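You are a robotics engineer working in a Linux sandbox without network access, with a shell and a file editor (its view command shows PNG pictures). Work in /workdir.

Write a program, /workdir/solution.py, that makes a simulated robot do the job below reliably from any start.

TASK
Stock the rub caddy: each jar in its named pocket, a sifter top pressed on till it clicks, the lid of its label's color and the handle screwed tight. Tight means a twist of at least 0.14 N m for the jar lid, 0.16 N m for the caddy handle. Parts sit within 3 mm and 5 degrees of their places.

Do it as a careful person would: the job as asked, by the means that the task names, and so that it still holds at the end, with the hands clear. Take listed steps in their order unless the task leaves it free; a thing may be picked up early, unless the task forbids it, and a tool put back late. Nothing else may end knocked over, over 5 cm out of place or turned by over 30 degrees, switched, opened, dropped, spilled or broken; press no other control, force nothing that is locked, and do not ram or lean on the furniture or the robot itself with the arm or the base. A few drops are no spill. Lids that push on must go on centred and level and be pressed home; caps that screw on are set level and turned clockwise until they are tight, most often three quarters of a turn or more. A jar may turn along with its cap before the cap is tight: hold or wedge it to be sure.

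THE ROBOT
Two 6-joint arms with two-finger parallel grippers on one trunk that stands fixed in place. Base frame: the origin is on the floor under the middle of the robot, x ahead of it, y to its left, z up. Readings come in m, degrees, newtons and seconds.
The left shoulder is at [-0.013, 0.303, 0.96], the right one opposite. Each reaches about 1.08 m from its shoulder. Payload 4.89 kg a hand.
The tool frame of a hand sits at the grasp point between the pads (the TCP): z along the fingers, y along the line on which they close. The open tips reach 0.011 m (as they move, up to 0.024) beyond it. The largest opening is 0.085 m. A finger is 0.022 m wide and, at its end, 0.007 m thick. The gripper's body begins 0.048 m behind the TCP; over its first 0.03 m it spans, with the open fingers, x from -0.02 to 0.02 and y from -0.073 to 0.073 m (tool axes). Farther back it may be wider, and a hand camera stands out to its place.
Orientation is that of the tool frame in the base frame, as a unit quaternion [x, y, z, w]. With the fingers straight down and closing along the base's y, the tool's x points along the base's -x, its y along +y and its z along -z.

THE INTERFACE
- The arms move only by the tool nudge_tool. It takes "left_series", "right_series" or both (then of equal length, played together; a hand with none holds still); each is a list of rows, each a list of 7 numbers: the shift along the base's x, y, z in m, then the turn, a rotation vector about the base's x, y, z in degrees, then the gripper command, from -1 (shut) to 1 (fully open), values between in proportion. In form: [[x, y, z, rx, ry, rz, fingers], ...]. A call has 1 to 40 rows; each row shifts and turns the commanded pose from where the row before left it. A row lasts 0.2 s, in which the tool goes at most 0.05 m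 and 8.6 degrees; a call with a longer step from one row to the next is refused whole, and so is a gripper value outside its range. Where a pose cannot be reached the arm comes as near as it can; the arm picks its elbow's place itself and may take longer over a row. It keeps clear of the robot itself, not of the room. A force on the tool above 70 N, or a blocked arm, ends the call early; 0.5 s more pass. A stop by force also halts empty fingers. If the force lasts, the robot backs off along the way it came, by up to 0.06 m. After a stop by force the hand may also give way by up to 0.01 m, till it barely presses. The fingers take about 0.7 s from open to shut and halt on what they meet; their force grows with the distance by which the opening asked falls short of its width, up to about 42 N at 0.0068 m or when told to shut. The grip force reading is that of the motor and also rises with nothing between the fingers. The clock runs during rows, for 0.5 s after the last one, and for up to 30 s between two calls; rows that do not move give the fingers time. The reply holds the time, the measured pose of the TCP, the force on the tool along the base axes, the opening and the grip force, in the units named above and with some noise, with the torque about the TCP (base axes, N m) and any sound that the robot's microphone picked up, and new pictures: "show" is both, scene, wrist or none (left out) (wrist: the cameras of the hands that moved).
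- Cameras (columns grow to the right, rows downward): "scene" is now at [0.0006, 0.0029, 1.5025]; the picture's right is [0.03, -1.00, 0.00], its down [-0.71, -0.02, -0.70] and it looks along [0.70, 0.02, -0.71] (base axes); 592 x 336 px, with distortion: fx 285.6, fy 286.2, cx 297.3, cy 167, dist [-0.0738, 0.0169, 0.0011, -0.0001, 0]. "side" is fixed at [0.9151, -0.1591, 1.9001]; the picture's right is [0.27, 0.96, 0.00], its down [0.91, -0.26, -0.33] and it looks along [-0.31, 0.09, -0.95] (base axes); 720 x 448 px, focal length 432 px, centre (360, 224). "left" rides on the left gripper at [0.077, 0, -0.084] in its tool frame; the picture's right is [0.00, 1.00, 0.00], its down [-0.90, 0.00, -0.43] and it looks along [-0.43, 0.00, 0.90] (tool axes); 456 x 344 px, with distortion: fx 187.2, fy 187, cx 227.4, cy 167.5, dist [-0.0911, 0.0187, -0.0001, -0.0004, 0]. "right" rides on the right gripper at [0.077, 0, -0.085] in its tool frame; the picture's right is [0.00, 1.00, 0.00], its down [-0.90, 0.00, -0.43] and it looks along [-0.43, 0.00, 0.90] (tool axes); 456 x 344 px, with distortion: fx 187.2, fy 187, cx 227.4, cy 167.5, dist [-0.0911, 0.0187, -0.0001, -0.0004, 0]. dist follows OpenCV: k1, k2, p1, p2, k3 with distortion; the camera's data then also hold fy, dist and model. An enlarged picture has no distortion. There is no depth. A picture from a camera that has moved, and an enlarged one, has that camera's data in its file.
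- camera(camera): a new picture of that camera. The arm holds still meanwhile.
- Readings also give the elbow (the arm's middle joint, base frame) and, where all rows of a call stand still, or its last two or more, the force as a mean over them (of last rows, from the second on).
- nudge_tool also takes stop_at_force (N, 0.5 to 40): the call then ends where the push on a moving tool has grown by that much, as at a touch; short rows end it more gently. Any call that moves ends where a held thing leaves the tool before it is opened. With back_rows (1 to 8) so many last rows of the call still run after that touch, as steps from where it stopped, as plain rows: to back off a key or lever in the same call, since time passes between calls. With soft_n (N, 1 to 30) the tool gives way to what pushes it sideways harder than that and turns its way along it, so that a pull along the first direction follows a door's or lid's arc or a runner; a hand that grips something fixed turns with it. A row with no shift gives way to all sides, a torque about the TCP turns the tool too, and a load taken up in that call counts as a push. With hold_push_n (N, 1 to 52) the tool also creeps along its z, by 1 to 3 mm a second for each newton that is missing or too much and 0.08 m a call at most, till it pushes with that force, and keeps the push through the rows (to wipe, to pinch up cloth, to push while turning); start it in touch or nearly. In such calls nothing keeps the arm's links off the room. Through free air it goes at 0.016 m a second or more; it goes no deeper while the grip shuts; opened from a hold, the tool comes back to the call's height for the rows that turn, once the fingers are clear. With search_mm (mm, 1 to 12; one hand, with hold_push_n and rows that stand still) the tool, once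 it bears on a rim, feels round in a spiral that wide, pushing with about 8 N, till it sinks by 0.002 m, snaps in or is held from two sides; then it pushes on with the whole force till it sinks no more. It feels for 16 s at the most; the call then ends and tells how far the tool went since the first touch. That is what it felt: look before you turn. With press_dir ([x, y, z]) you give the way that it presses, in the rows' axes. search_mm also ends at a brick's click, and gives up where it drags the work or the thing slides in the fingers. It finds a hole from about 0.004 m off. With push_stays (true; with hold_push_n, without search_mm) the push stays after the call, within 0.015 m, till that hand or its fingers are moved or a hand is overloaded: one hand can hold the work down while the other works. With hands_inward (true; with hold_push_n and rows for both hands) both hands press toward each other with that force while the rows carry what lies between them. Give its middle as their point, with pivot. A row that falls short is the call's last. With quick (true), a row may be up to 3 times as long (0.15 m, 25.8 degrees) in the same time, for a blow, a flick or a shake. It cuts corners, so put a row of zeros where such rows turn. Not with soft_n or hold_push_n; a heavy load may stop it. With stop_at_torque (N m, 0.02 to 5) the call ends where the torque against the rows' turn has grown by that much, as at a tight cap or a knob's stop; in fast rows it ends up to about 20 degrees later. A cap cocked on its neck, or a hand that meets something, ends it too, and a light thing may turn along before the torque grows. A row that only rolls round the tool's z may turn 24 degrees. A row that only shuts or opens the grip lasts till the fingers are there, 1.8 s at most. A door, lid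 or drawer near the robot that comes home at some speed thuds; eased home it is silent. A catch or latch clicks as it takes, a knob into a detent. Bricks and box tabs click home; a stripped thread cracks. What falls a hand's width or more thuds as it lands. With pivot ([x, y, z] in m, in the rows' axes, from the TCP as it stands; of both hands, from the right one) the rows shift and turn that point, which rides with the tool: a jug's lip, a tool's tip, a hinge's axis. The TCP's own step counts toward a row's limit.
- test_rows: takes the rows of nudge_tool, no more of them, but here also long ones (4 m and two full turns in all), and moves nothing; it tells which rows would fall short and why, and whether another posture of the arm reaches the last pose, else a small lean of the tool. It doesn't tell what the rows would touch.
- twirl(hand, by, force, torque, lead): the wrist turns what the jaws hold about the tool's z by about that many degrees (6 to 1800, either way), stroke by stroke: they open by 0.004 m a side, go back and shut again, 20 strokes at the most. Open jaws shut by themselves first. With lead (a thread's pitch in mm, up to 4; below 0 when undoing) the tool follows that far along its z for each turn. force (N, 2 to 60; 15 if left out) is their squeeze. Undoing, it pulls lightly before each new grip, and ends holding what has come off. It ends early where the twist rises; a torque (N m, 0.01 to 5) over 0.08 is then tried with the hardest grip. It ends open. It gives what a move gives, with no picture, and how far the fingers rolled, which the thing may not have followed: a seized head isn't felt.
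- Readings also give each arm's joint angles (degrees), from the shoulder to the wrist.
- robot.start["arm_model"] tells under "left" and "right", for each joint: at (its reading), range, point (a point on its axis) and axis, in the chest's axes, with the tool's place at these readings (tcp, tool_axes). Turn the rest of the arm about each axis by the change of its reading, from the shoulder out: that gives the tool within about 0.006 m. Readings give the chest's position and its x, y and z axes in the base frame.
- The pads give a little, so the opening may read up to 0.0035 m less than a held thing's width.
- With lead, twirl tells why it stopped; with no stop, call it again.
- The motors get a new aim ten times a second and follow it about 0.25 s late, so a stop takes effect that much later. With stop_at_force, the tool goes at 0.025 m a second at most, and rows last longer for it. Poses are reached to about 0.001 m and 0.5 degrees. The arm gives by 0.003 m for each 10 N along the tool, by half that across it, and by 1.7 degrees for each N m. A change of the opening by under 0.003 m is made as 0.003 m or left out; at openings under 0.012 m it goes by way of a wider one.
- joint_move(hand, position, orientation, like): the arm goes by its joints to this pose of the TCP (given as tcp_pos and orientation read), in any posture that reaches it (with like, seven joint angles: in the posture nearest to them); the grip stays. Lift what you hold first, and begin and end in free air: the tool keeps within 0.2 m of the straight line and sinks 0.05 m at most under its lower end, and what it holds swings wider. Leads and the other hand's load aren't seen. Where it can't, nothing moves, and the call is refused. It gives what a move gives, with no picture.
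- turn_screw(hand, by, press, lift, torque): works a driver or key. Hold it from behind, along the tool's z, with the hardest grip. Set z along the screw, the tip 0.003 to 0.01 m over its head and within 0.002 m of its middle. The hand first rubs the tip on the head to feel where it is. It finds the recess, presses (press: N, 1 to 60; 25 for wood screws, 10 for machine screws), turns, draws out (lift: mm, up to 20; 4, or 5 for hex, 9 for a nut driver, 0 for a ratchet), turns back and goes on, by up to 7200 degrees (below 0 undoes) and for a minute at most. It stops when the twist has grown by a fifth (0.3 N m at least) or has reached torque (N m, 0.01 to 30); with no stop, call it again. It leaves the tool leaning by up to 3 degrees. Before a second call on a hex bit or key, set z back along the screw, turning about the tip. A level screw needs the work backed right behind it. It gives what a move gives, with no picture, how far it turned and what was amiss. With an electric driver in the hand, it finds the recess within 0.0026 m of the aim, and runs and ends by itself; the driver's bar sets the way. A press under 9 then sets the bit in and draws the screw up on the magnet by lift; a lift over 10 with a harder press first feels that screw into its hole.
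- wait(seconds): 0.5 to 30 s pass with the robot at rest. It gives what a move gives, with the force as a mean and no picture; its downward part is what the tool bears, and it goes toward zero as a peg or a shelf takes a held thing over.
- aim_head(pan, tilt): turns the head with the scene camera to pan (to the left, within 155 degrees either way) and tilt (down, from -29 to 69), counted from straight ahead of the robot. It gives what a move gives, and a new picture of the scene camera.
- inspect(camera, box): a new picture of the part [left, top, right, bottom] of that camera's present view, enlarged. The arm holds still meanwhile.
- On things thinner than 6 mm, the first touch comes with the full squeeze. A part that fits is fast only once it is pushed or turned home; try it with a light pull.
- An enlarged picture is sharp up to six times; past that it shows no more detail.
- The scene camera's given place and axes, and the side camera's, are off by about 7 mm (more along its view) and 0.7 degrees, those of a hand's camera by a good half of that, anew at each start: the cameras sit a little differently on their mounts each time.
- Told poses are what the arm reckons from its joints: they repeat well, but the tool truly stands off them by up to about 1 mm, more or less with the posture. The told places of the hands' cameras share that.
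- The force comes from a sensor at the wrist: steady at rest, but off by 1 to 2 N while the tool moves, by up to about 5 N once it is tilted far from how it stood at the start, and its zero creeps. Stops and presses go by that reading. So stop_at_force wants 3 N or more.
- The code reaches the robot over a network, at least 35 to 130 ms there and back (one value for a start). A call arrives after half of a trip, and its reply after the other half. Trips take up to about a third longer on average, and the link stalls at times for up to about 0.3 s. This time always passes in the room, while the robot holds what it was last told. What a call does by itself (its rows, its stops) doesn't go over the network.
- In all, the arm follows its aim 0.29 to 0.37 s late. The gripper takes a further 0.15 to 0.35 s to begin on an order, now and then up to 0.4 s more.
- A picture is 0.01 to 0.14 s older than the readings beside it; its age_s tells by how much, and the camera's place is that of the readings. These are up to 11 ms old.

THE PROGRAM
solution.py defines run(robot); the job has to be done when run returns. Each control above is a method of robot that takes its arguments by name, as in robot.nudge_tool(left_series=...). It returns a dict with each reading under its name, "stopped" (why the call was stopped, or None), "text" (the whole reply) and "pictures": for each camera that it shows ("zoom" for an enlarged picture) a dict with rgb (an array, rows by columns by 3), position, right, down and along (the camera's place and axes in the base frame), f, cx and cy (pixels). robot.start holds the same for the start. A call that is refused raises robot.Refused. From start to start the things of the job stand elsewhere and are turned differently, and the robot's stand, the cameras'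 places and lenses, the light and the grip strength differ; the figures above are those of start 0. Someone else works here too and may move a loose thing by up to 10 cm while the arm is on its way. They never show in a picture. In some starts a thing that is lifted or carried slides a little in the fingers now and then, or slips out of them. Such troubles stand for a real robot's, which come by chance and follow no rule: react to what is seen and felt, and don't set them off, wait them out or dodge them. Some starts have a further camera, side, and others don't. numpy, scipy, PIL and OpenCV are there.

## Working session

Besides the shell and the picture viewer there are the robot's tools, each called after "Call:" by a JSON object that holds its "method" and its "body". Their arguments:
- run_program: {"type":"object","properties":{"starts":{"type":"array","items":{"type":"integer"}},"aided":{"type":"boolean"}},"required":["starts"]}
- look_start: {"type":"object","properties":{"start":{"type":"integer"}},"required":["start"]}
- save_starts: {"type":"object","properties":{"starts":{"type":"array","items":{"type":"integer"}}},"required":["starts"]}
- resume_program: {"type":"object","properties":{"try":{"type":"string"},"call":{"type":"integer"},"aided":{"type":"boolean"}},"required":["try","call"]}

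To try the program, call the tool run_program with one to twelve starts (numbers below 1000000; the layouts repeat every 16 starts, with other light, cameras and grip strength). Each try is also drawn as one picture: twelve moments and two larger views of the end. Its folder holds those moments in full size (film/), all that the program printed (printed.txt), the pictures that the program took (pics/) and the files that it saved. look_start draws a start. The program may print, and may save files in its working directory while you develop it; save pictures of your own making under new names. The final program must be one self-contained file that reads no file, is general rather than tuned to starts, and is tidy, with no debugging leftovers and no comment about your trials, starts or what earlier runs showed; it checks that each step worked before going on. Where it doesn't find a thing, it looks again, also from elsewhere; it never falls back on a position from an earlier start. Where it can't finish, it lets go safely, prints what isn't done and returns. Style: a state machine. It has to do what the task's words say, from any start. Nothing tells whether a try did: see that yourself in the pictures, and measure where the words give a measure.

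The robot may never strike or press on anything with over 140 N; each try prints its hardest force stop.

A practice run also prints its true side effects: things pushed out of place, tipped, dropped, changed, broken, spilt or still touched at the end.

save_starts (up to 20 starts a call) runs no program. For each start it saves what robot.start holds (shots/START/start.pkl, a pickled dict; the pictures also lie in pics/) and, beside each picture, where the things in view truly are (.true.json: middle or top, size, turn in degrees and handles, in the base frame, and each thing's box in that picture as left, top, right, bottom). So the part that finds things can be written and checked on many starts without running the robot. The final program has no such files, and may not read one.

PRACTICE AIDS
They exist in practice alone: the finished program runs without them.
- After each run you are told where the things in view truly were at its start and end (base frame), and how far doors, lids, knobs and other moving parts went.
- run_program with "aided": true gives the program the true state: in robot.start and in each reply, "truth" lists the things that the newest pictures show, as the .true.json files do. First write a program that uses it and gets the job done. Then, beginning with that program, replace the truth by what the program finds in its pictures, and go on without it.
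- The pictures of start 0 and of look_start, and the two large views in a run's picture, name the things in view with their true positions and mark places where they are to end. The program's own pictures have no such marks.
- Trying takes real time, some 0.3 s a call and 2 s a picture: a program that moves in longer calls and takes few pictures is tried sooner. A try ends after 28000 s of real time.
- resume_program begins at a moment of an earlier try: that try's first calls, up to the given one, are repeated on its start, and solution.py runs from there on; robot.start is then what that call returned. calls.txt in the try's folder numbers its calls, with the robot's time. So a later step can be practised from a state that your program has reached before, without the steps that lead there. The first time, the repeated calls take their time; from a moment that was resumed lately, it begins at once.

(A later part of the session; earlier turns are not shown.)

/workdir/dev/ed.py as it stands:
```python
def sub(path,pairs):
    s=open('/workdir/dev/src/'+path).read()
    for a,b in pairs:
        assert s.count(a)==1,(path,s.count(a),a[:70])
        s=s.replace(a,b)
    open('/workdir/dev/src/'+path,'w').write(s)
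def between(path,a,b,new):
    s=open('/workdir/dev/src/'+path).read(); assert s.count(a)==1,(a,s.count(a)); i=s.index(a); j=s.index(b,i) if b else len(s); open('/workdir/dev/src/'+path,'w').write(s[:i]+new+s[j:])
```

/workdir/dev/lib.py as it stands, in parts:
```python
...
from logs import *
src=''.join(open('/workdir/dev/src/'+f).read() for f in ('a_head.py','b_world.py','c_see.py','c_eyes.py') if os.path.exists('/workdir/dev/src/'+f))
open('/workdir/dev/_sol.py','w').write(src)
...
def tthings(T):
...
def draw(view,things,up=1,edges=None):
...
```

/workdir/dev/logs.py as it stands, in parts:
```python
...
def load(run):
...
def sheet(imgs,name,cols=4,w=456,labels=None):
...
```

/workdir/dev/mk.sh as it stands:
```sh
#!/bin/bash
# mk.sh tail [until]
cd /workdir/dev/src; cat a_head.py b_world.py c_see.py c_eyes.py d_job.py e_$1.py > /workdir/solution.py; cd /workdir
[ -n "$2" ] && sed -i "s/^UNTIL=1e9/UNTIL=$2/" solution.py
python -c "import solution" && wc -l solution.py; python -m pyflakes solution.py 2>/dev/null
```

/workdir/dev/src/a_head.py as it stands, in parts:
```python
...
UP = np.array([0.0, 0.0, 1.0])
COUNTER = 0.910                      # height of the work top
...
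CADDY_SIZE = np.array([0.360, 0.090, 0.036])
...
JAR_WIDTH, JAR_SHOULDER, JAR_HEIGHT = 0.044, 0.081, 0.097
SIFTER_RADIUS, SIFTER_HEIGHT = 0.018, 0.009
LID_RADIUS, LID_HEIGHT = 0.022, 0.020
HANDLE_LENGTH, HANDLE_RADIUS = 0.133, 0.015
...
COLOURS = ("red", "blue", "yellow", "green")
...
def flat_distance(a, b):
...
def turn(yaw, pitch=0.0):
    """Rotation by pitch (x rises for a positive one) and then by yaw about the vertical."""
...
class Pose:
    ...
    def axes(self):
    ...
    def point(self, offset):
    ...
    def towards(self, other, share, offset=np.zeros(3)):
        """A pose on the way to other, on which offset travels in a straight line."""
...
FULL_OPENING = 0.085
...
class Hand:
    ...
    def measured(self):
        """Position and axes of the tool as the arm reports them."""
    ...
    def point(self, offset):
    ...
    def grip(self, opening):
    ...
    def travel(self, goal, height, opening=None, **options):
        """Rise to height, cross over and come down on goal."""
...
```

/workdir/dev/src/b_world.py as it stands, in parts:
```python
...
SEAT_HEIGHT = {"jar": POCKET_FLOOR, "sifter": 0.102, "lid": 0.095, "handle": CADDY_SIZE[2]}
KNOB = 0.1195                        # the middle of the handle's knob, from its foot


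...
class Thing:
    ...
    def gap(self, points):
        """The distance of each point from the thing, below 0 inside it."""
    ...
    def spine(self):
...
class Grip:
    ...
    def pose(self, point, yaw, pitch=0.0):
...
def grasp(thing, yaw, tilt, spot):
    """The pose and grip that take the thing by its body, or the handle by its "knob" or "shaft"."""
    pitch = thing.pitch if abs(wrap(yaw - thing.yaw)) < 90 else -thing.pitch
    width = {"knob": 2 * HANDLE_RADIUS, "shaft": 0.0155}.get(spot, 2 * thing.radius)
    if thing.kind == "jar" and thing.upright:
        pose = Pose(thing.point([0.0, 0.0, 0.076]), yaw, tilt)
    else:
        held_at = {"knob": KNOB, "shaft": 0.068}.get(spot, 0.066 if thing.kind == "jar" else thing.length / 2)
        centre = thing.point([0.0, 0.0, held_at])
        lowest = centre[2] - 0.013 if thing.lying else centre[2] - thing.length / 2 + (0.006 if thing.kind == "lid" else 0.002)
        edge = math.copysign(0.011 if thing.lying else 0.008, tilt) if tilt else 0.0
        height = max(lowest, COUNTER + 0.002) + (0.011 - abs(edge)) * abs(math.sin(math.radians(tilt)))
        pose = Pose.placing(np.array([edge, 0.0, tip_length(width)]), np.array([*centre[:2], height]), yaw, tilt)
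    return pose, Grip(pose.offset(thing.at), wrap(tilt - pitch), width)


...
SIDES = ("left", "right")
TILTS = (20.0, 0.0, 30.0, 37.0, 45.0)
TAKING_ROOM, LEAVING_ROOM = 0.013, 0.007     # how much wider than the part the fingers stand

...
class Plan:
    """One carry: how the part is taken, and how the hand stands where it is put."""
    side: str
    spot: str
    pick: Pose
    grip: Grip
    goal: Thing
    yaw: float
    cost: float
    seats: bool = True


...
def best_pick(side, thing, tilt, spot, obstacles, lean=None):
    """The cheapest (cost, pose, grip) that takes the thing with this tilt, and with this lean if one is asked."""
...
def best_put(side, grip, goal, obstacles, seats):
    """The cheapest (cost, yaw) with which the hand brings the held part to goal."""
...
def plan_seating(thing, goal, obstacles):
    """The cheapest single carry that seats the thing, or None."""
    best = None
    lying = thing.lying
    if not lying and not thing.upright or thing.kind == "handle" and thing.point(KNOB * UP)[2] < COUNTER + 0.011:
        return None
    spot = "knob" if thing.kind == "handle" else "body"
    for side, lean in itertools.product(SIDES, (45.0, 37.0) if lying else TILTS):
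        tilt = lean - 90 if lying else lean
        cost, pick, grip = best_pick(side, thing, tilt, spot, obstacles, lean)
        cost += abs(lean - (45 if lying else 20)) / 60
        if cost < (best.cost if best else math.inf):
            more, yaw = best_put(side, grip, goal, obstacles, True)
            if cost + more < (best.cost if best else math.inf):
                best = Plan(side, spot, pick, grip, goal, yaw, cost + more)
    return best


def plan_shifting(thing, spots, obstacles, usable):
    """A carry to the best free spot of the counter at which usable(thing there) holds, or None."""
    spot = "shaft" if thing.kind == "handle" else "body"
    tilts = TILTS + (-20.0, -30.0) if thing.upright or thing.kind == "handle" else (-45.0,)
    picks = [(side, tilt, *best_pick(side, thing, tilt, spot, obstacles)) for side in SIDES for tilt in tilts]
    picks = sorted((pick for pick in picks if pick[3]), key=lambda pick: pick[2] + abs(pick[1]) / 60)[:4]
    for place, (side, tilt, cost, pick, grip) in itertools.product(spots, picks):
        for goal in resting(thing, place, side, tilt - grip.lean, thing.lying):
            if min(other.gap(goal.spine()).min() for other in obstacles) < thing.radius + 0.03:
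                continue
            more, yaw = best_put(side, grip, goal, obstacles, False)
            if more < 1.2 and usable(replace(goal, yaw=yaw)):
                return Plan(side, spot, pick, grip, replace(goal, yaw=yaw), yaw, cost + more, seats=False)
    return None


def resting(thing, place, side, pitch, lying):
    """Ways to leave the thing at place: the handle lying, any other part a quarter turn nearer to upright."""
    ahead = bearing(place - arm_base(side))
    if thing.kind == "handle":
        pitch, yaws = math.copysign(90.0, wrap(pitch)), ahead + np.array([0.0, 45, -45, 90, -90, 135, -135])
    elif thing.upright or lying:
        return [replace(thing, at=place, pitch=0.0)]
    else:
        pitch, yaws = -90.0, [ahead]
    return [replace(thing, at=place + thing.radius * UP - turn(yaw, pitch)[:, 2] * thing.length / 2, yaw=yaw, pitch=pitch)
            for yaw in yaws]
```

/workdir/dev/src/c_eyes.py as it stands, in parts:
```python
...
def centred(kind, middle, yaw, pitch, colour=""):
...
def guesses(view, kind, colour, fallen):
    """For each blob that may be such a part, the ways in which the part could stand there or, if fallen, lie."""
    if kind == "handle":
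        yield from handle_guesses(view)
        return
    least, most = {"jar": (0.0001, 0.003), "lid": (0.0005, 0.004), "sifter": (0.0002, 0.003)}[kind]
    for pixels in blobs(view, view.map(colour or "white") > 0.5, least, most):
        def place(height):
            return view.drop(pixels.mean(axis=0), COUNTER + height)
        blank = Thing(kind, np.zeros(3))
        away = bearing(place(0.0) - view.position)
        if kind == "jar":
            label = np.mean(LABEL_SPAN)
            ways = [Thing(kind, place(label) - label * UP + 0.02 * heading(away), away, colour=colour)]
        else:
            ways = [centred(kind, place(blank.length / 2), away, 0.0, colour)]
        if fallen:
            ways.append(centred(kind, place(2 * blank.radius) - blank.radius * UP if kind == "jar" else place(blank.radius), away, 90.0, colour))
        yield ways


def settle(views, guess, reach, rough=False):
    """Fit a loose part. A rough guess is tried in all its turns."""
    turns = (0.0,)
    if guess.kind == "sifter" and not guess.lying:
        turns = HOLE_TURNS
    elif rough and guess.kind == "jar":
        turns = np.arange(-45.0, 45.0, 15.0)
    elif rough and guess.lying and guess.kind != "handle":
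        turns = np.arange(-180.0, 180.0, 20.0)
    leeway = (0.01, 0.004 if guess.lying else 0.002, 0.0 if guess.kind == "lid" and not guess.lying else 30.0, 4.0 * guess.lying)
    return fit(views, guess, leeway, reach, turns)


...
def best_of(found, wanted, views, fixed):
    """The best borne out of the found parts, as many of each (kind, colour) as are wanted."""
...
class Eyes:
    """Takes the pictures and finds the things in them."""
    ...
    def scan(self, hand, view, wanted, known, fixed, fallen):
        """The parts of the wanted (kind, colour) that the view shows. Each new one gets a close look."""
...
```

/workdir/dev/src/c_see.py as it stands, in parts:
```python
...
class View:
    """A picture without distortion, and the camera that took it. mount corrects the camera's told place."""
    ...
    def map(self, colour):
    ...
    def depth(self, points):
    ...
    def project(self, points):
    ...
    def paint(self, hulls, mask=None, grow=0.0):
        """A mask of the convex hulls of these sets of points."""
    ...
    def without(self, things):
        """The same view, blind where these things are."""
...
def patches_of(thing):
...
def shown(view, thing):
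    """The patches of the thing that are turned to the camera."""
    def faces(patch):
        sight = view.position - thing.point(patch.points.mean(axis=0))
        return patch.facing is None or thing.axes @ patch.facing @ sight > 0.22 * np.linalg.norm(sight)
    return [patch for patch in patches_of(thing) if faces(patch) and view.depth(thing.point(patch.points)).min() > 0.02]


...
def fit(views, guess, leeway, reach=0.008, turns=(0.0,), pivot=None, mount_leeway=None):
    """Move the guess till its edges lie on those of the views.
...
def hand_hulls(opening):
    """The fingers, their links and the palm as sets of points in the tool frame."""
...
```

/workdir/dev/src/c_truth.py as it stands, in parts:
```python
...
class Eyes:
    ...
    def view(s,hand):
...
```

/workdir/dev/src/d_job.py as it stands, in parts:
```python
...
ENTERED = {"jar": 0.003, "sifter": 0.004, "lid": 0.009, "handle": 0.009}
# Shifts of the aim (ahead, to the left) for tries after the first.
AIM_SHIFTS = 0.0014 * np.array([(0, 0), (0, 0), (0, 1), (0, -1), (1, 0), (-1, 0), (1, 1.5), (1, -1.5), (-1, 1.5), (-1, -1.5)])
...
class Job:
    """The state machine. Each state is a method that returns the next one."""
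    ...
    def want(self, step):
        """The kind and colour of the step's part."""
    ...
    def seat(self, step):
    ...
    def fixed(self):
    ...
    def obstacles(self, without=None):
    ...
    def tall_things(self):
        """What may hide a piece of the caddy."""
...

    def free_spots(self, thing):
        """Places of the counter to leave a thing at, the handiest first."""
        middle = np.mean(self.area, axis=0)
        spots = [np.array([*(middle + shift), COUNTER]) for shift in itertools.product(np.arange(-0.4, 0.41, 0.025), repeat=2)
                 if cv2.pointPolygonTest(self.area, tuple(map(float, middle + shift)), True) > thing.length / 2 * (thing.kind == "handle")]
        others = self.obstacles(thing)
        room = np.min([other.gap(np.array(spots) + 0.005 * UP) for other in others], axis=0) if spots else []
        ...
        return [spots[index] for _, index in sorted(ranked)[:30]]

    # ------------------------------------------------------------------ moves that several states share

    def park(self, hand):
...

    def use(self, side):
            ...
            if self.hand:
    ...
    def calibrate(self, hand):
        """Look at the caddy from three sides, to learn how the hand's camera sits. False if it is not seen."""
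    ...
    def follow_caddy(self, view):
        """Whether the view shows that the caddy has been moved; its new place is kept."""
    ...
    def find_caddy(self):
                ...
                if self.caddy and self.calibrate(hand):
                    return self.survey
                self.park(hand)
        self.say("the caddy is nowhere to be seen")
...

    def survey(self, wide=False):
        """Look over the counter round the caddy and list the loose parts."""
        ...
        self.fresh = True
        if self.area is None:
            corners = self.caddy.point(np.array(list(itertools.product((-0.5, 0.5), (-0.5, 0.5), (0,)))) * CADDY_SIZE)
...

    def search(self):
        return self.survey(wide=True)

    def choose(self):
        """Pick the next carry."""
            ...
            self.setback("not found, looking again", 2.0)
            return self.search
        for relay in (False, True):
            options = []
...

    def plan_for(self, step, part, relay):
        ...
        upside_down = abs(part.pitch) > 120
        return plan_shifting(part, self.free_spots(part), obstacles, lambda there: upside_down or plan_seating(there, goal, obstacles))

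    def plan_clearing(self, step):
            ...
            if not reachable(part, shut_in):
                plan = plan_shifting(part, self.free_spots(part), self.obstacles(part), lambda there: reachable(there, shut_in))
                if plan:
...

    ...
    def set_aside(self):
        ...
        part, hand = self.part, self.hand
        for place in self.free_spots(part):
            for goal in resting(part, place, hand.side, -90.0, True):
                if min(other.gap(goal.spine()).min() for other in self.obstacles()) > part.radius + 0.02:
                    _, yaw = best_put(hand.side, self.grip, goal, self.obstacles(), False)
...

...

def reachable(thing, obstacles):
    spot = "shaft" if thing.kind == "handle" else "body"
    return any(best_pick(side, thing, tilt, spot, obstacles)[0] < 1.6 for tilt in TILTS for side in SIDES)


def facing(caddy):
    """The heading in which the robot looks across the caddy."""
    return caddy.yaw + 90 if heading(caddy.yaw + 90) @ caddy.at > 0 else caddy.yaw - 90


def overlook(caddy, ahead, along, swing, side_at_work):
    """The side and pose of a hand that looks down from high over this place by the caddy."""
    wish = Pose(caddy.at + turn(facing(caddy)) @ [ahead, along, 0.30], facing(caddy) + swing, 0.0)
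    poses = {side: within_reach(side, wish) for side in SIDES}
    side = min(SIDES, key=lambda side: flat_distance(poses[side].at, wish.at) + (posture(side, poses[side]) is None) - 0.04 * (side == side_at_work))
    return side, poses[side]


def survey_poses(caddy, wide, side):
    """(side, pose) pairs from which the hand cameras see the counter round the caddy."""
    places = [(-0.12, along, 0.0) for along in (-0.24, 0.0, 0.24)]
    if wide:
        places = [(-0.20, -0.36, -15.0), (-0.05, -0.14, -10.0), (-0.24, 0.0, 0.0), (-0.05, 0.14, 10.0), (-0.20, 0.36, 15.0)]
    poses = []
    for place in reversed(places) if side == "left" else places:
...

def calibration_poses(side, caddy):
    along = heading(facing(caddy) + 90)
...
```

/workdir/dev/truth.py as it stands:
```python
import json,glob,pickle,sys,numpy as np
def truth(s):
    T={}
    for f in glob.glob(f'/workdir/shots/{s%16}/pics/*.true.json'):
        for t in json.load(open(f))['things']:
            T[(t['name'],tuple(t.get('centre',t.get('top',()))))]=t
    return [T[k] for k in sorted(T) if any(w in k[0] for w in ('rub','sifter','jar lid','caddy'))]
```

```bash
cd /workdir/dev; cat > rp.py <<'E'
from lib import *
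class FH(Hand):
    def __init__(s,side,reply,pose): s.side=side; s.reply=reply; s.pose=pose
def un(a):
    if isinstance(a,tuple) and a and a[0]=='Hand': return FH(a[1],a[2],un(a[3]))
    if isinstance(a,tuple) and a and a[0] in('Thing','Grip','Pose'): return getattr(S,a[0])(**a[1])
    if isinstance(a,list): return [un(x) for x in a]
    return a
def ev(run,n):
    d=pickle.load(open(f'/workdir/runs/{run}/e{n:03d}.pkl','rb')); d['args']=un(d['args']); d['result']=un(d['result'])
    for k,p in d['pics']: p['rgb']=cv2.imdecode(p['rgb'],1)
    d['n']=n; d['run']=run
    h=d['args'][0]
    if isinstance(h,Hand):
        d['views']=[]
        for k,p in d['pics']:
            v=View(p,d['mounts'].get(h.side,np.zeros(6))); at,A=h.measured(); v.paint([at+x@A.T for x in hand_hulls(h.width+.003)],v.blind,.001); d['views'].append(v)
    return d
def evs(run,name=None):
    for f in sorted(glob.glob(f'/workdir/runs/{run}/e*.pkl')):
        if name is None or pickle.load(open(f,'rb'))['name']==name: yield ev(run,int(f[-7:-4]))
class Replay(Eyes):
    def __init__(s,d): Eyes.__init__(s,None); s.mounts=d['mounts']; s.v=list(d['views'])
    def look(s,hand,at=None,radius=0):
        if at is None: return [v for v in s.v if v.rgb.shape[1]>600][-1]
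        z=[v for v in s.v if v.rgb.shape[1]<600 and np.linalg.norm(v.project(at)-[228,172])<120]
        return min(z,key=lambda v:np.linalg.norm(v.project(at)-[228,172])) if z else [v for v in s.v if v.rgb.shape[1]>600][-1] if any(v.rgb.shape[1]>600 for v in s.v) else s.v[-1]
def redo(d): return getattr(Replay(d),d['name'])(*[d['views'][0] if a==('View',) else a for a in d['args']])
def desc(t): return 'None' if t is None else '%s %s %s y%.0f p%.0f s%.2f'%(t.kind,t.colour,(t.middle*1e3).round(),t.yaw,t.pitch,t.score)
E
cat > t10.py <<'E'
from rp import *
ims=[]
for n in (3,4,6):
    d=ev('021_start0',n); v=d['views'][0]; hand,_,wanted,known,fixed,fallen=d['args']
    T=[t for t in tthings(d['truth']) if t.kind=='sifter']
    vv=v.without(fixed); out=[]
    for ways in guesses(vv,'sifter','',False):
        f=settle([v.towards(ways[0],fixed)],ways[0],.012,True); e=min(np.linalg.norm(t.middle-f.middle) for t in T)
        if e<.03: print(n,desc(f),round(e*1e3,1)); out.append(f)
    ims.append(draw(vv,out))
    if n==4: ims.append((np.dstack([v.map('white')]*3)*255).astype(np.uint8))
sheet(ims,'a',2,w=760)
E
python t10.py
```

```text
3 sifter  [ 625. -256.  914.] y128 p0 s0.98 0.8
3 sifter  [792. -27. 915.] y73 p0 s0.25 1.4
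3 sifter  [ 913. -334.  915.] y3 p0 s0.18 1.3
3 sifter  [995. -16. 915.] y47 p0 s0.20 1.7
4 sifter  [ 624. -256.  914.] y-106 p0 s0.96 0.9
4 sifter  [792. -26. 915.] y32 p0 s0.24 1.0
4 sifter  [ 913. -334.  914.] y-43 p0 s0.18 1.5
6 sifter  [ 625. -255.  916.] y-99 p0 s0.27 1.8
6 sifter  [791. -26. 915.] y-57 p0 s0.25 1.5
6 sifter  [994. -15. 915.] y-26 p0 s0.20 1.1
```

View /workdir/view/a.png

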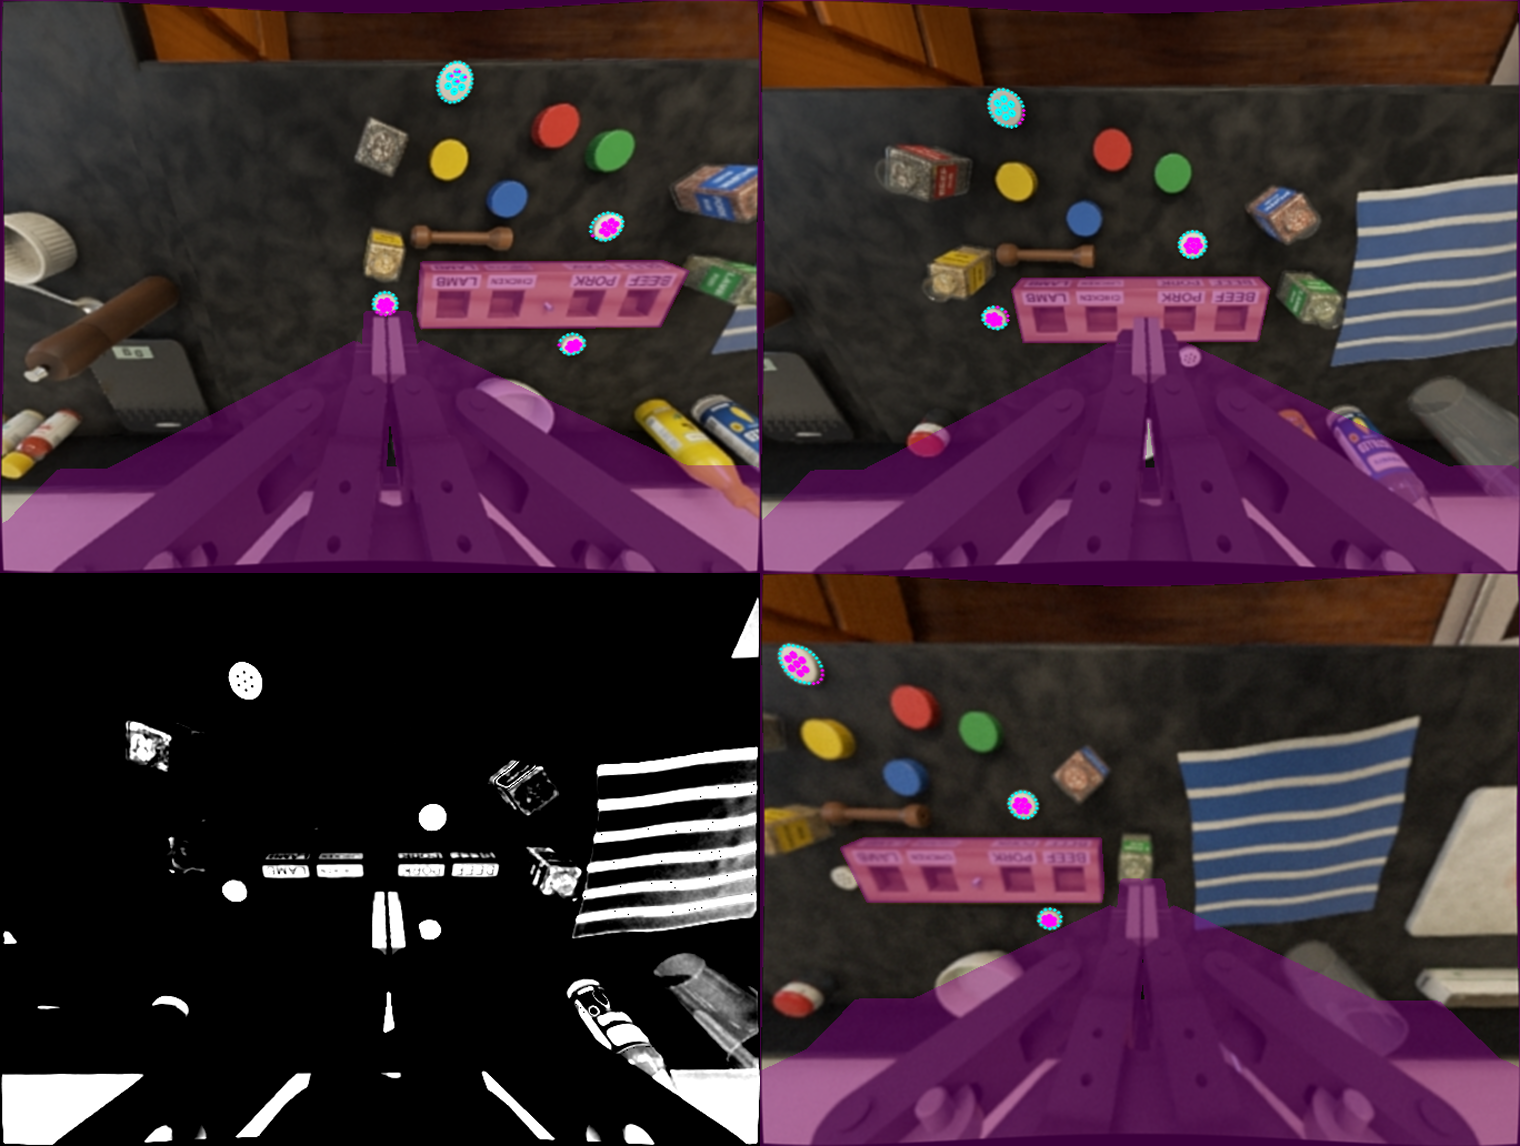

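```bash
cd /workdir/dev; python - <<'E'
from ed import *
sub('c_see.py',[('''    """The patches of the thing that are turned to the camera."""
    def faces(patch):
        sight = view.position - thing.point(patch.points.mean(axis=0))
        return patch.facing is None or thing.axes @ patch.facing @ sight > 0.22 * np.linalg.norm(sight)
    return [patch for patch in patches_of(thing) if faces(patch) and view.depth(thing.point(patch.points)).min() > 0.02]
''','''    """The patches of the thing that are turned to the camera and large enough to be made out."""
    def shows(patch):
        points = thing.point(patch.points)
        sight = view.position - points.mean(axis=0)
        return (view.depth(points).min() > 0.02 and np.ptp(view.project(points), axis=0).max() > 8
                and (patch.facing is None or thing.axes @ patch.facing @ sight > 0.22 * np.linalg.norm(sight)))
    return [patch for patch in patches_of(thing) if shows(patch)]
''')])
sub('c_eyes.py',[('''    return fit(views, guess, leeway, reach, turns)
''','''    thing = fit(views, guess, leeway, reach, turns)
    if thing.lying and thing.kind != "handle":
        # Another thing may pass for a part on its side, the more so if that may lean.
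        thing.score *= 0.9 - 0.015 * abs(abs(thing.pitch) - 90)
    return thing
''')])
E
sed -i "s/for f in ('a_head.py','b_world.py','c_see.py','c_eyes.py')/for f in ('a_head.py','b_world.py','c_see.py','c_eyes.py','d_job.py')/" lib.py
cat > t11.py <<'E'
from rp import *
from truth import truth
s0=pickle.load(open('/workdir/shots/0/start.pkl','rb')); p0=s0['pictures']['left']; A0=Rotation.from_quat(s0['left_orientation']).as_matrix()
base=View(p0); tm=A0.T@(base.position-s0['left_tcp_pos']); Rm=A0.T@base.axes
def sim(pose,op):
    v=copy.copy(base); v.position=pose.point(tm); v.axes=pose.axes@Rm; v.blind=base.blind.copy(); v.paint([pose.point(h) for h in hand_hulls(op+.003)],v.blind,.001); return v
def vis(v,t,oth):
    v=v.towards(t,oth); P=shown(v,t)
    if not P: return False
    m=v.paint([t.point(p.points) for p in P])>0; whole=sum(cv2.contourArea(cv2.convexHull(v.project(t.point(p.points)).astype(np.float32))) for p in P if p.colour!='dark')
    return (m&(v.blind==0)).sum()>max(60,.85*whole) and flat_distance(t.at,v.position)<.5
LAY=[]
for n in range(16):
    T=tthings(truth(n)); c=[t for t in T if t.kind=='caddy'][0]; P=[t for t in T if t.kind!='caddy']
    for t in P: t.colour=t.colour or ('red' if t.kind=='lid' else '')
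    LAY.append((c,P))
if __name__=='__main__':
  R=np.array([(t.middle-c.at)@turn(facing(c)) for c,P in LAY for t in P]); print(R.min(0),R.max(0))
  for op in (0,.085):
   for places in ([(-0.12,a,0) for a in(-.24,0,.24)],[(-0.08,a,0) for a in(-.24,0,.24)],[(-0.08,a,0) for a in(-.2,0,.2)],[(-0.06,-.22,0),(-.15,0,0),(-.06,.22,0)],[(-0.06,-.17,0),(-.15,0,0),(-.06,.17,0)]):
    cnt=[]
    for c,P in LAY:
        V=[sim(overlook(c,*pl,None)[1],op) for pl in places]; cnt+=[sum(vis(v,t,P+[c]) for v in V) for t in P]
    print(op,places,np.bincount(cnt))
E
python t11.py
```

```text
[-0.34 -0.43  0.  ] [0.11 0.36 0.05]
0 [(-0.12, -0.24, 0), (-0.12, 0, 0), (-0.12, 0.24, 0)] [ 2 35 75 96]
0 [(-0.08, -0.24, 0), (-0.08, 0, 0), (-0.08, 0.24, 0)] [ 4 37 80 87]
0 [(-0.08, -0.2, 0), (-0.08, 0, 0), (-0.08, 0.2, 0)] [  5  21  77 105]
0 [(-0.06, -0.22, 0), (-0.15, 0, 0), (-0.06, 0.22, 0)] [ 3 35 76 94]
0 [(-0.06, -0.17, 0), (-0.15, 0, 0), (-0.06, 0.17, 0)] [  1  22  70 115]
0.085 [(-0.12, -0.24, 0), (-0.12, 0, 0), (-0.12, 0.24, 0)] [ 1 29 80 98]
0.085 [(-0.08, -0.24, 0), (-0.08, 0, 0), (-0.08, 0.24, 0)] [ 3 35 81 89]
0.085 [(-0.08, -0.2, 0), (-0.08, 0, 0), (-0.08, 0.2, 0)] [  4  21  75 108]
0.085 [(-0.06, -0.22, 0), (-0.15, 0, 0), (-0.06, 0.22, 0)] [ 2 35 73 98]
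0.085 [(-0.06, -0.17, 0), (-0.15, 0, 0), (-0.06, 0.17, 0)] [  1  22  68 117]
```

```bash
cd /workdir/dev; python - <<'E'
from ed import *
between('d_job.py','    def survey(self, wide=False):','        if self.area is None:','''    def survey(self):
        """Look over the counter round the caddy and list the loose parts; look farther while any is missing."""
        wanted = [self.want(step) for step in self.steps if not step.done]
        views, found, order = [], [], -1 if self.hand.side == "left" else 1
        for place in NEAR_LOOKS[::order] + FAR_LOOKS[::-order]:
            side, pose = overlook(self.caddy, *place, self.hand.side)
            hand = self.use(side)
            self.calibrate(hand)
            hand.travel(pose, pose.at[2], opening=FULL_OPENING)
            views.append(self.eyes.look(hand))
            self.follow_caddy(views[-1].without(self.tall_things()))
            found += self.eyes.scan(hand, views[-1], wanted, self.loose + found, self.fixed(), self.fallen or place in FAR_LOOKS)
            parts = best_of(found, wanted, views, self.fixed())
            if len(views) >= len(NEAR_LOOKS) and sum(part.score > 0.65 for part in parts) == len(wanted):
                break
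        self.loose, self.fresh = parts, True
''')
between('d_job.py','def survey_poses(','def calibration_poses','')
sub('d_job.py',[('''    def search(self):
        return self.survey(wide=True)

''',''),
('''2.0)
            return self.search''','''2.0)
            return self.survey'''),
('''2.5)
        return self.search''','''2.5)
        return self.survey'''),
('''# Shifts of the aim''','''# Where the hands look from: (ahead, to the left) of the caddy, and their swing.
NEAR_LOOKS = [(-0.06, -0.17, 0.0), (-0.15, 0.0, 0.0), (-0.06, 0.17, 0.0)]
FAR_LOOKS = [(-0.20, -0.38, -15.0), (0.0, -0.30, -10.0), (-0.26, -0.10, 0.0), (0.02, 0.0, 0.0), (0.0, 0.30, 10.0), (-0.20, 0.34, 15.0)]
# Shifts of the aim'''),
])
E
./mk.sh dev; sed -n '/handle/p' ../runs/021_start0/out.txt | tail -5 | cut -c1-150; tail -22 ../runs/021_start0/out.txt | cut -c1-170
```

```text
1795 solution.py
  e083 c445 measure 0.2s: handle  [ 804. -165.  925.] y88 p89.2 s1.00 err [-0.4  0.4  1.1] dy 0.0 tilt 90
  e084 c453 measure_grip 0.3s: handle  [ 899. -101.  975.] y-0 p-0.1 s1.00 err [-0.4  0.   1.2] dy 0.0 tilt 1 d [-0.6 -0.6  0.7]
[  966 s] the handle: tight after 1445 degrees
  e086 c659 measure_seated 0.1s: handle  [ 898. -100.  947.] y269 p0.0 s0.93 err [0.1 0.2 0.7] dy 0.0 tilt 0
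[  968 s] the handle: done
    loose sifter  [823. 223. 931.] y7 p109.9 s0.91 err [-78.6 187.7 -87.6] dy 0.0 tilt 0
    loose sifter  [ 909. -331.  918.] y-211 p102.1 s0.86 err [ 0.4 -0.7  2.9] dy 0.0 tilt 0
    loose sifter  [1095.  -81.  929.] y-37 p109.1 s0.45 err [ 97.3 -63.   13.3] dy 0.0 tilt 0
  e077 c389 any_gone 0.1s: False
  e078 c391 measure 0.1s: lid red [ 669. -134.  910.] y97 p0.0 s0.99 err [ 0.4 -1.3  0. ] dy 0.0 tilt 0
  e079 c398 measure_grip 0.1s: lid red [ 896.   33. 1067.] y-0 p-0.1 s1.00 err [ 0.1 -0.6  0.6] dy 0.0 tilt 0 d [ 0.5 -0.6 -0.9]
  e080 c399 measure_seated 0.2s: sifter  [ 897.   35. 1013.] y270 p0.0 s1.00 err [-0.3 -0.3  0.4] dy 0.0 tilt 0
[  619 s]    twist 0.42 / 0.43
[  619 s] the lid of pocket BEEF: tight after 457 degrees
  e081 c440 measure_seated 0.1s: lid red [ 899.   34. 1005.] y270 p0.0 s1.00 err [ 0.5 -0.9  0.4] dy 0.0 tilt 0
[  621 s] the lid of pocket BEEF: done
  e082 c443 any_gone 0.2s: False
  e083 c445 measure 0.2s: handle  [ 804. -165.  925.] y88 p89.2 s1.00 err [-0.4  0.4  1.1] dy 0.0 tilt 90
  e084 c453 measure_grip 0.3s: handle  [ 899. -101.  975.] y-0 p-0.1 s1.00 err [-0.4  0.   1.2] dy 0.0 tilt 1 d [-0.6 -0.6  0.7]
  e085 c455 measure_caddy 0.5s: caddy  [ 890. -100.  911.] y269 p0.0 s0.84 err [ 0.1 -0.1  1.1] dy 0.4 tilt 0
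[  954 s]    twist 0.34 / 0.16
[  961 s]    twist 0.31 / 0.19
[  966 s]    twist 0.58 / 0.28
[  966 s] the handle: tight after 1445 degrees
  e086 c659 measure_seated 0.1s: handle  [ 898. -100.  947.] y269 p0.0 s0.93 err [0.1 0.2 0.7] dy 0.0 tilt 0
[  968 s] the handle: done
[  973 s] not done: the sifter of pocket PORK, the sifter of pocket CHICKEN, the sifter of pocket LAMB, the lid of pocket PORK, the lid of pocket CHICKEN, the lid of pock
```

```bash
cd /workdir/dev; python - <<'E'
from ed import *
sub('c_eyes.py',[('''        if fallen:
            ways.append(''','''        if fallen and kind != "sifter":
            ways.append(''')])
E
cat > t12.py <<'E'
from rp import *
from truth import truth
class R: start=pickle.load(open('/workdir/shots/0/start.pkl','rb'))
def mkjob(n):
    T=tthings(truth(n)); j=Job(R); j.caddy=[t for t in T if t.kind=='caddy'][0]; j.caddy.at[2]=COUNTER; j.loose=[t for t in T if t.kind!='caddy']
    for t,c in zip([t for t in j.loose if t.kind=='lid'],COLOURS): t.colour=c
    corners = j.caddy.point(np.array(list(itertools.product((-0.5, 0.5), (-0.5, 0.5), (0,)))) * CADDY_SIZE)
    j.area=cv2.convexHull(np.vstack([corners]+[t.middle for t in j.loose])[:,:2].astype(np.float32))[:,0]
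    j.hand=j.hands['left']; j.say=lambda t:print('   ',t); return j
def play(j):
    o=[]; t0=time.time()
    for k in range(30):
        s=j.choose()
        if s==j.finish: break
        if s==j.survey: continue
        p=j.plan; j.hand=j.hands[p.side]; j.loose.remove(j.part)
        o.append('%s%s%s%d:%.1f'%('' if p.seats else 'MOVE-',j.part.kind[0].upper(),p.side[0],p.grip.lean,p.cost))
        if p.seats: j.step.done=True
        else: j.loose.append(p.goal)
    return '%.0fs '%(time.time()-t0)+' '.join(o)
if __name__=='__main__':
    for n in map(int,sys.argv[1:]): print(n,play(mkjob(n)))
E
python t12.py 0 1 2 3 4 5 6 7 8 9 10 11 12 13 14 15
```

```text
0 11s MOVE-Sr30:0.5 Jr20:0.2 Jr20:0.2 Jr45:0.8 Jl45:0.8 Sl20:1.0 Sr20:1.0 Sr20:1.0 Sr20:1.0 Lr20:0.8 Lr20:0.8 Lr20:1.1 Ll30:1.1 Hr45:1.1
1 13s Jl20:0.1 Jl20:0.3 Jl20:0.5 Jl20:1.0 Sl20:0.9 Sl20:1.0 Sl20:1.1 Sl0:1.6 Ll20:0.8 Ll20:0.9 Ll20:1.1 Ll0:1.1 MOVE-Hl-90:0.5 Hl45:1.2
    the handle: the hands cannot get at it
    the handle: the hands cannot get at it
    the handle: the hands cannot get at it
2 13s Jl20:0.2 Jr20:0.3 Jr20:0.7 Jr20:0.8 Sr30:1.2 Sl20:1.0 Sr20:1.0 Sr20:2.1 Lr20:0.8 Lr30:1.0 Ll20:0.8 Ll20:0.9
3 9s Jl20:0.2 Jr20:0.3 Jr45:0.6 Jr45:0.7 Sr20:0.9 Sr20:0.9 Sr30:1.2 Sl20:1.1 Ll30:1.1 Lr20:0.8 Lr20:1.0 Lr30:1.2 Hl45:1.5
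4 11s Jl20:0.4 Jr20:0.2 Jr20:0.7 Jr20:0.7 Sr20:0.9 Sr20:1.0 Sl30:1.2 Sl20:1.2 Ll30:1.1 Lr20:0.8 Lr20:0.9 Lr30:1.1 MOVE-Hr90:0.6 Hr45:1.0
5 12s Jl20:0.2 Jr20:0.3 Jr20:0.7 Jr45:0.7 Sr30:1.2 Sr20:1.0 Sr20:1.4 Sl37:1.4 Ll20:0.9 Lr20:0.8 Lr20:0.8 Lr20:1.0 Hr45:1.4
6 7s Jl37:0.6 Jr20:0.3 Jr45:0.7 Jl45:0.5 Sl37:1.3 Sl45:1.4 Sr30:1.2 Sr20:1.4 Lr30:1.1 Lr30:1.3 Ll45:1.4 Ll45:1.6 MOVE-Hr90:0.7 Hr45:1.3
7 12s Jr20:0.3 Jr20:0.5 Jr20:0.7 Jr0:1.0 Sr20:1.2 Sr20:1.1 Sr20:1.1 Sr20:1.1 Lr20:0.8 Lr20:0.9 Lr20:0.9 Lr20:1.3 Hr45:0.9
8 10s Jl20:0.2 Jl20:0.4 Jl20:0.8 Jl20:1.4 Sl20:0.9 Sl20:1.0 Sl20:1.0 Sl20:1.4 Ll20:0.7 Ll20:0.9 Ll20:0.9 Ll20:1.1 Hl45:1.2
9 11s Jl20:0.2 Jl20:0.2 Jl20:0.7 Jl0:0.9 Sl20:1.1 Sl20:1.1 Sl20:1.0 Sl20:1.0 Ll20:0.7 Ll20:0.8 Ll20:0.9 Ll20:1.2 MOVE-Hl90:0.3 Hl45:0.6
10 11s Jl30:0.4 Jr20:0.1 Jr20:0.5 Jr20:0.7 Sr20:1.1 Sr20:1.0 Sr20:0.9 Sr20:0.9 Lr20:0.7 Lr20:0.8 Lr20:0.9 Ll20:0.9 Hr45:0.8
11 6s Jr20:0.1 Jr20:0.2 Jr20:0.5 Jr45:0.6 Sr20:0.9 Sr20:1.0 Sr30:1.2 Sr30:1.2 Lr20:0.8 Lr20:0.8 Lr20:1.0 Lr30:1.2 Hr45:1.2
12 9s Jr20:0.1 Jr20:0.2 Jr20:0.6 Jr45:0.8 Sr20:0.9 Sr20:0.9 Sr20:1.0 Sl30:1.2 Lr20:0.7 Lr20:0.8 Lr20:1.0 Lr30:1.2 Hr45:0.8
13 12s Jr20:0.2 Jr20:0.2 Jr20:0.6 Jr20:0.7 Sr20:0.9 Sr20:0.9 Sr20:0.9 Sr30:1.0 Lr20:0.7 Lr20:0.7 Lr20:0.8 Lr20:0.8 Hr45:0.9
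14 11s Jr20:0.3 Jr20:0.3 Jr20:0.7 Jr45:1.1 Sr20:1.1 Sr20:1.0 Sr20:1.0 Sr20:1.2 Lr20:0.7 Lr20:0.8 Lr20:0.8 Lr20:0.9 Hr45:1.4
15 9s Jl30:0.6 Jr20:0.2 Jr45:0.5 Jr45:0.7 Sr37:1.3 Sr30:1.1 Sr30:1.0 Sr30:1.0 Lr30:1.0 Lr30:1.1 Lr30:1.2 Ll20:1.1 MOVE-Hr90:1.1 Hr45:1.0
```

```bash
cd /workdir/dev; cat > t13.py <<'E'
from t12 import *
j=mkjob(2); h=[t for t in j.loose if t.kind=='handle'][0]
print((h.spine()[[0,-1]]-j.caddy.at)@j.caddy.axes)
shut=[j.caddy]+[j.seat(o) for o in j.steps if o.kind!='handle']
print('reach',reachable(h,shut),reachable(h,[j.caddy]),reachable(h,j.obstacles(h)))
for ob in (shut,[j.caddy],j.obstacles(h)):
  print([[round(best_pick(s,h,t,'shaft',ob)[0],1) for t in TILTS+(-20,-30)] for s in SIDES])
print(len(j.free_spots(h)),j.area)
print(plan_shifting(h,j.free_spots(h),j.obstacles(h),lambda t:True))
for t in j.loose: print(t.kind,(t.middle-j.caddy.at)@j.caddy.axes,round(t.gap(h.spine()).min(),3))
E
python t13.py
```

```text
[[-0.23 -0.06  0.02]
 [-0.09 -0.07  0.02]]
reach False False False
[[inf, inf, inf, inf, inf, inf, inf], [inf, inf, inf, inf, inf, inf, inf]]
[[inf, inf, inf, inf, inf, inf, inf], [inf, inf, inf, inf, inf, inf, inf]]
[[inf, inf, inf, inf, inf, inf, inf], [inf, inf, inf, inf, inf, inf, inf]]
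3 [[ 0.95 -0.08]
 [ 0.89  0.13]
 [ 0.81  0.23]
 [ 0.61  0.17]
 [ 0.6  -0.19]
 [ 0.66 -0.26]
 [ 0.89 -0.32]]
None
jar [ 0.13 -0.11  0.05] 0.202
handle [-0.16 -0.07  0.02] -0.008
jar [ 0.21 -0.18  0.05] 0.298
lid [ 0.13 -0.24  0.01] 0.261
lid [-0.   -0.12  0.01] 0.081
lid [ 0.21 -0.1   0.01] 0.281
lid [-0.28 -0.03  0.01] 0.043
jar [-0.15 -0.23  0.05] 0.132
jar [-0.03 -0.2   0.05] 0.115
sifter [-0.22 -0.23  0.  ] 0.152
sifter [-0.17 -0.15  0.  ] 0.068
sifter [0.27 0.05 0.  ] 0.364
sifter [0.03 0.1  0.  ] 0.199
```

```bash
cd /workdir/dev; python - <<'E'
from ed import *
sub('b_world.py',[
('''KNOB = 0.1195                        # the middle of the handle's knob, from its foot
''','''# Spots at which a part can be held, as (height over its bottom, width).
KNOB = (0.1195, 2 * HANDLE_RADIUS)
SPOTS = {"jar": [(0.066, JAR_WIDTH)], "sifter": [(SIFTER_HEIGHT / 2, 2 * SIFTER_RADIUS)], "lid": [(LID_HEIGHT / 2, 2 * LID_RADIUS)],
         "handle": [(0.068, 0.0155), (0.042, 0.016), (0.092, 0.0145), (0.009, 2 * HANDLE_RADIUS), KNOB]}
'''),
('''    """The pose and grip that take the thing by its body, or the handle by its "knob" or "shaft"."""
''','''    """The pose and grip that take the thing at this spot."""
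'''),
('''    width = {"knob": 2 * HANDLE_RADIUS, "shaft": 0.0155}.get(spot, 2 * thing.radius)
''','''    held_at, width = spot
'''),
('''        held_at = {"knob": KNOB, "shaft": 0.068}.get(spot, 0.066 if thing.kind == "jar" else thing.length / 2)
''',''),
('thing.point(KNOB * UP)[2]','thing.point(KNOB[0] * UP)[2]'),
('    spot = "knob" if thing.kind == "handle" else "body"\n','    spot = SPOTS[thing.kind][-1]\n'),
('    spot: str\n','    spot: tuple\n'),
('TAKING_ROOM, LEAVING_ROOM = 0.013, 0.007 ','TAKING_ROOM, LEAVING_ROOM = 0.011, 0.007 '),
])
between('b_world.py','def plan_shifting(','def resting(','''def reachable(thing, obstacles):
    return any(best_pick(side, thing, tilt, spot, obstacles)[0] < 1.6 for spot in SPOTS[thing.kind] for tilt in TILTS for side in SIDES)


def plan_shifting(thing, places, obstacles, usable):
    """A carry to the best free place of the counter at which usable(thing there) holds, or None."""
    tilts = TILTS + (-20.0, -30.0) if thing.upright or thing.kind == "handle" else (-45.0,)
    picks = []
    for side, tilt, (rank, spot) in itertools.product(SIDES, tilts, enumerate(SPOTS[thing.kind])):
        cost, pick, grip = best_pick(side, thing, tilt, spot, obstacles)
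        if pick and thing.point(spot[0] * UP)[2] > COUNTER + min(0.009, thing.length / 4):
            picks.append((cost + abs(tilt) / 60 + 0.15 * rank, len(picks), side, spot, pick, grip))
    picks = [pick for side in SIDES for pick in sorted(pick for pick in picks if pick[2] == side)[:2]]
    for place, (cost, _, side, spot, pick, grip) in itertools.product(places, sorted(picks)):
        for goal in resting(thing, place, side, pick.tilt - grip.lean, thing.lying):
            if min(other.gap(goal.spine()).min() for other in obstacles) < thing.radius + 0.02:
                continue
            more, yaw = best_put(side, grip, goal, obstacles, False)
            if more < 1.2 and usable(replace(goal, yaw=yaw)):
                return Plan(side, spot, pick, grip, replace(goal, yaw=yaw), yaw, cost + more, seats=False)
    return None


''')
between('d_job.py','def reachable(','def facing(','')
between('d_job.py','    def free_spots(','    # ------------------------------------------------------------------ moves','''    def on_area(self, thing):
        return all(cv2.pointPolygonTest(self.area, tuple(map(float, end[:2])), True) > 0.0 for end in thing.spine()[[0, -1]])

    def free_places(self, thing):
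        """Places of the counter to leave a thing at, the handiest first."""
        middle = np.mean(self.area, axis=0)
        places = np.array([[*(middle + shift), COUNTER] for shift in itertools.product(np.arange(-0.4, 0.41, 0.025), repeat=2)
                           if cv2.pointPolygonTest(self.area, tuple(map(float, middle + shift)), True) > 0.015])
        room = np.min([other.gap(places + 0.005 * UP) for other in self.obstacles(thing)], axis=0)
        rank = np.linalg.norm(places[:, :2] - middle, axis=1) - 4 * np.minimum(room, 0.085)
        return [places[index] for index in np.argsort(rank) if room[index] > 0.04][:40]

''')
sub('d_job.py',[
('''        return plan_shifting(part, self.free_spots(part), obstacles, lambda there: upside_down or plan_seating(there, goal, obstacles))''',
 '''        return plan_shifting(part, self.free_places(part), obstacles,
                             lambda there: self.on_area(there) and (upside_down or plan_seating(there, goal, obstacles)))'''),
('''plan_shifting(part, self.free_spots(part), self.obstacles(part), lambda there: reachable(there, shut_in))''',
 '''plan_shifting(part, self.free_places(part), self.obstacles(part),
                                     lambda there: self.on_area(there) and reachable(there, shut_in))'''),
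('for place in self.free_spots(part):','for place in self.free_places(part):'),
('if min(other.gap(goal.spine()).min() for other in self.obstacles()) > part.radius + 0.02:','if self.on_area(goal) and min(other.gap(goal.spine()).min() for other in self.obstacles()) > part.radius + 0.02:'),
])
E
python t12.py 0 1 2 4 6 9 15; ./mk.sh dev
```

```text
0 12s MOVE-Sr30:1.0 Jr20:0.2 Jr20:0.2 Jr45:0.8 Jl45:0.8 Sl20:1.0 Sr20:1.0 Sr20:1.0 Sr20:1.0 Lr20:0.8 Lr20:0.8 Lr20:1.1 Ll30:1.1 Hr45:1.1
1 12s Jl20:0.1 Jl20:0.3 Jl20:0.5 Jl20:1.0 Sl20:0.9 Sl20:1.0 Sl20:1.1 Sl0:1.6 Ll20:0.8 Ll20:0.9 Ll20:1.1 Ll0:1.1 MOVE-Hl-90:0.5 Hl45:1.2
2 14s Jl20:0.2 Jr20:0.3 Jr20:0.7 Jr20:0.8 Sr30:1.2 Sl20:1.0 Sr20:1.0 Sr20:2.1 Lr20:0.8 Lr30:1.0 Ll20:0.8 Ll20:0.9 MOVE-Hl90:1.3 Hr45:1.1
4 11s Jl20:0.4 Jr20:0.2 Jr20:0.7 Jr20:0.7 Sr20:0.9 Sr20:1.0 Sl30:1.2 Sl20:1.1 Ll30:1.1 Lr20:0.8 Lr20:0.9 Lr30:1.1 MOVE-Hr90:0.6 Hr45:1.0
6 7s Jl37:0.6 Jr20:0.3 Jr45:0.7 Jl45:0.5 Sl37:1.3 Sl45:1.4 Sr30:1.3 Sr20:1.4 Lr30:1.1 Lr30:1.3 Ll45:1.4 Ll45:1.6 MOVE-Hr90:0.7 Hr45:1.3
9 14s Jl20:0.2 Jl20:0.2 Jl20:0.7 Jl0:0.9 Sl20:1.1 Sl20:1.1 Sl20:1.0 Sl20:1.0 Ll20:0.7 Ll20:0.8 Ll20:0.9 Ll20:1.2 MOVE-Hl90:0.3 Hl45:0.6
    the handle: the hands cannot get at it
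    the handle: the hands cannot get at it
    the handle: the hands cannot get at it
15 11s Jl30:0.6 Jr20:0.2 Jr45:0.5 Jr45:0.7 Sr37:1.3 Sr30:1.1 Sr30:1.0 Sr30:1.0 Lr30:1.0 Lr30:1.1 Lr30:1.2 Ll20:1.1
1803 solution.py
```

```bash
cd /workdir/dev; cat > t13.py <<'E'
from t12 import *
j=mkjob(15); h=[t for t in j.loose if t.kind=='handle'][0]; j.loose=[h]
for s in j.steps[:12]: s.done=True
print(h, j.caddy)
for sp in SPOTS['handle']: print(sp,h.point(sp[0]*UP),[[round(best_pick(s,h,t,sp,j.obstacles(h))[0],1) for t in TILTS+(-20,-30)] for s in SIDES])
print(len(j.free_places(h)),j.area.tolist())
print(plan_shifting(h,j.free_places(h),j.obstacles(h),lambda t:True))
print(plan_shifting(h,j.free_places(h),j.obstacles(h),j.on_area))
g=j.seat(j.steps[-1])
for x in np.arange(.6,.9,.05): print(round(x,2),[ ''.join('x' if plan_seating(centred('handle',np.array([x,y,.925]),yaw,90.),g,j.obstacles(h)) else '.' for yaw in range(-135,180,45)) for y in (-.3,-.15,0,.15)])
E
python t13.py
```

```text
Thing(kind='handle', at=array([ 0.63, -0.25,  0.92]), yaw=-81.0, pitch=90.0, colour='', score=0.0, spin=0.0) Thing(kind='caddy', at=array([ 0.93, -0.05,  0.91]), yaw=-76.0, pitch=0.0, colour='', score=0.0, spin=0.0)
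(0.068, 0.0155) [ 0.62 -0.19  0.92] [[np.float64(0.2), np.float64(0.2), np.float64(0.2), np.float64(0.2), np.float64(0.2), np.float64(1.0), np.float64(1.0)], [np.float64(0.5), np.float64(0.5), np.float64(0.5), np.float64(0.5), np.float64(0.5), np.float64(0.5), np.float64(0.5)]]
(0.042, 0.016) [ 0.62 -0.21  0.92] [[np.float64(0.2), np.float64(0.2), np.float64(0.2), np.float64(0.2), np.float64(0.2), np.float64(1.0), np.float64(1.0)], [np.float64(0.5), np.float64(0.5), np.float64(0.5), np.float64(0.5), np.float64(0.5), np.float64(0.5), np.float64(0.5)]]
(0.092, 0.0145) [ 0.62 -0.16  0.92] [[np.float64(0.2), np.float64(0.2), np.float64(0.2), np.float64(0.2), np.float64(0.2), np.float64(0.2), np.float64(1.0)], [np.float64(0.5), np.float64(0.5), np.float64(0.5), np.float64(0.5), np.float64(0.5), np.float64(0.5), np.float64(0.5)]]
(0.009, 0.03) [ 0.63 -0.24  0.92] [[np.float64(0.2), np.float64(0.2), np.float64(0.2), np.float64(0.2), np.float64(0.8), np.float64(1.0), np.float64(1.0)], [np.float64(0.5), np.float64(0.5), np.float64(0.5), np.float64(0.5), np.float64(0.6), np.float64(0.5), np.float64(0.5)]]
(0.1195, 0.03) [ 0.61 -0.14  0.92] [[np.float64(0.2), np.float64(0.2), np.float64(0.2), np.float64(0.2), np.float64(0.2), np.float64(0.2), np.float64(1.0)], [np.float64(0.5), np.float64(0.5), np.float64(0.5), np.float64(0.5), np.float64(0.7), np.float64(0.5), np.float64(0.5)]]
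40 [[1.0202091932296753, -0.21176674962043762], [0.9331173896789551, 0.13753971457481384], [0.6320000290870667, 0.22599999606609344], [0.6200000047683716, -0.18799999356269836], [0.7789999842643738, -0.4740000069141388], [0.9010000228881836, -0.36399999260902405]]
None
None
0.6 ['xxxxxxx', 'xxxxxxx', 'xxxxxxx', 'xxxxxxx']
0.65 ['xxxxxxx', 'xxxxxxx', 'xxxxxxx', 'xxxxxxx']
0.7 ['xxxxxxx', '.xxxxxx', 'xxxxxxx', 'xxxxxx.']
0.75 ['.xxxxxx', '.xxxxxx', '.xxxxx.', 'xxxxxx.']
0.8 ['.xxxxx.', '.xxxxx.', '..xxxx.', '.xxxxx.']
0.85 ['.xx.xx.', '..xxxx.', '..xxx..', '.xxxx..']
0.9 ['..x.xx.', '..xxx..', '...x...', '.xxx...']
```

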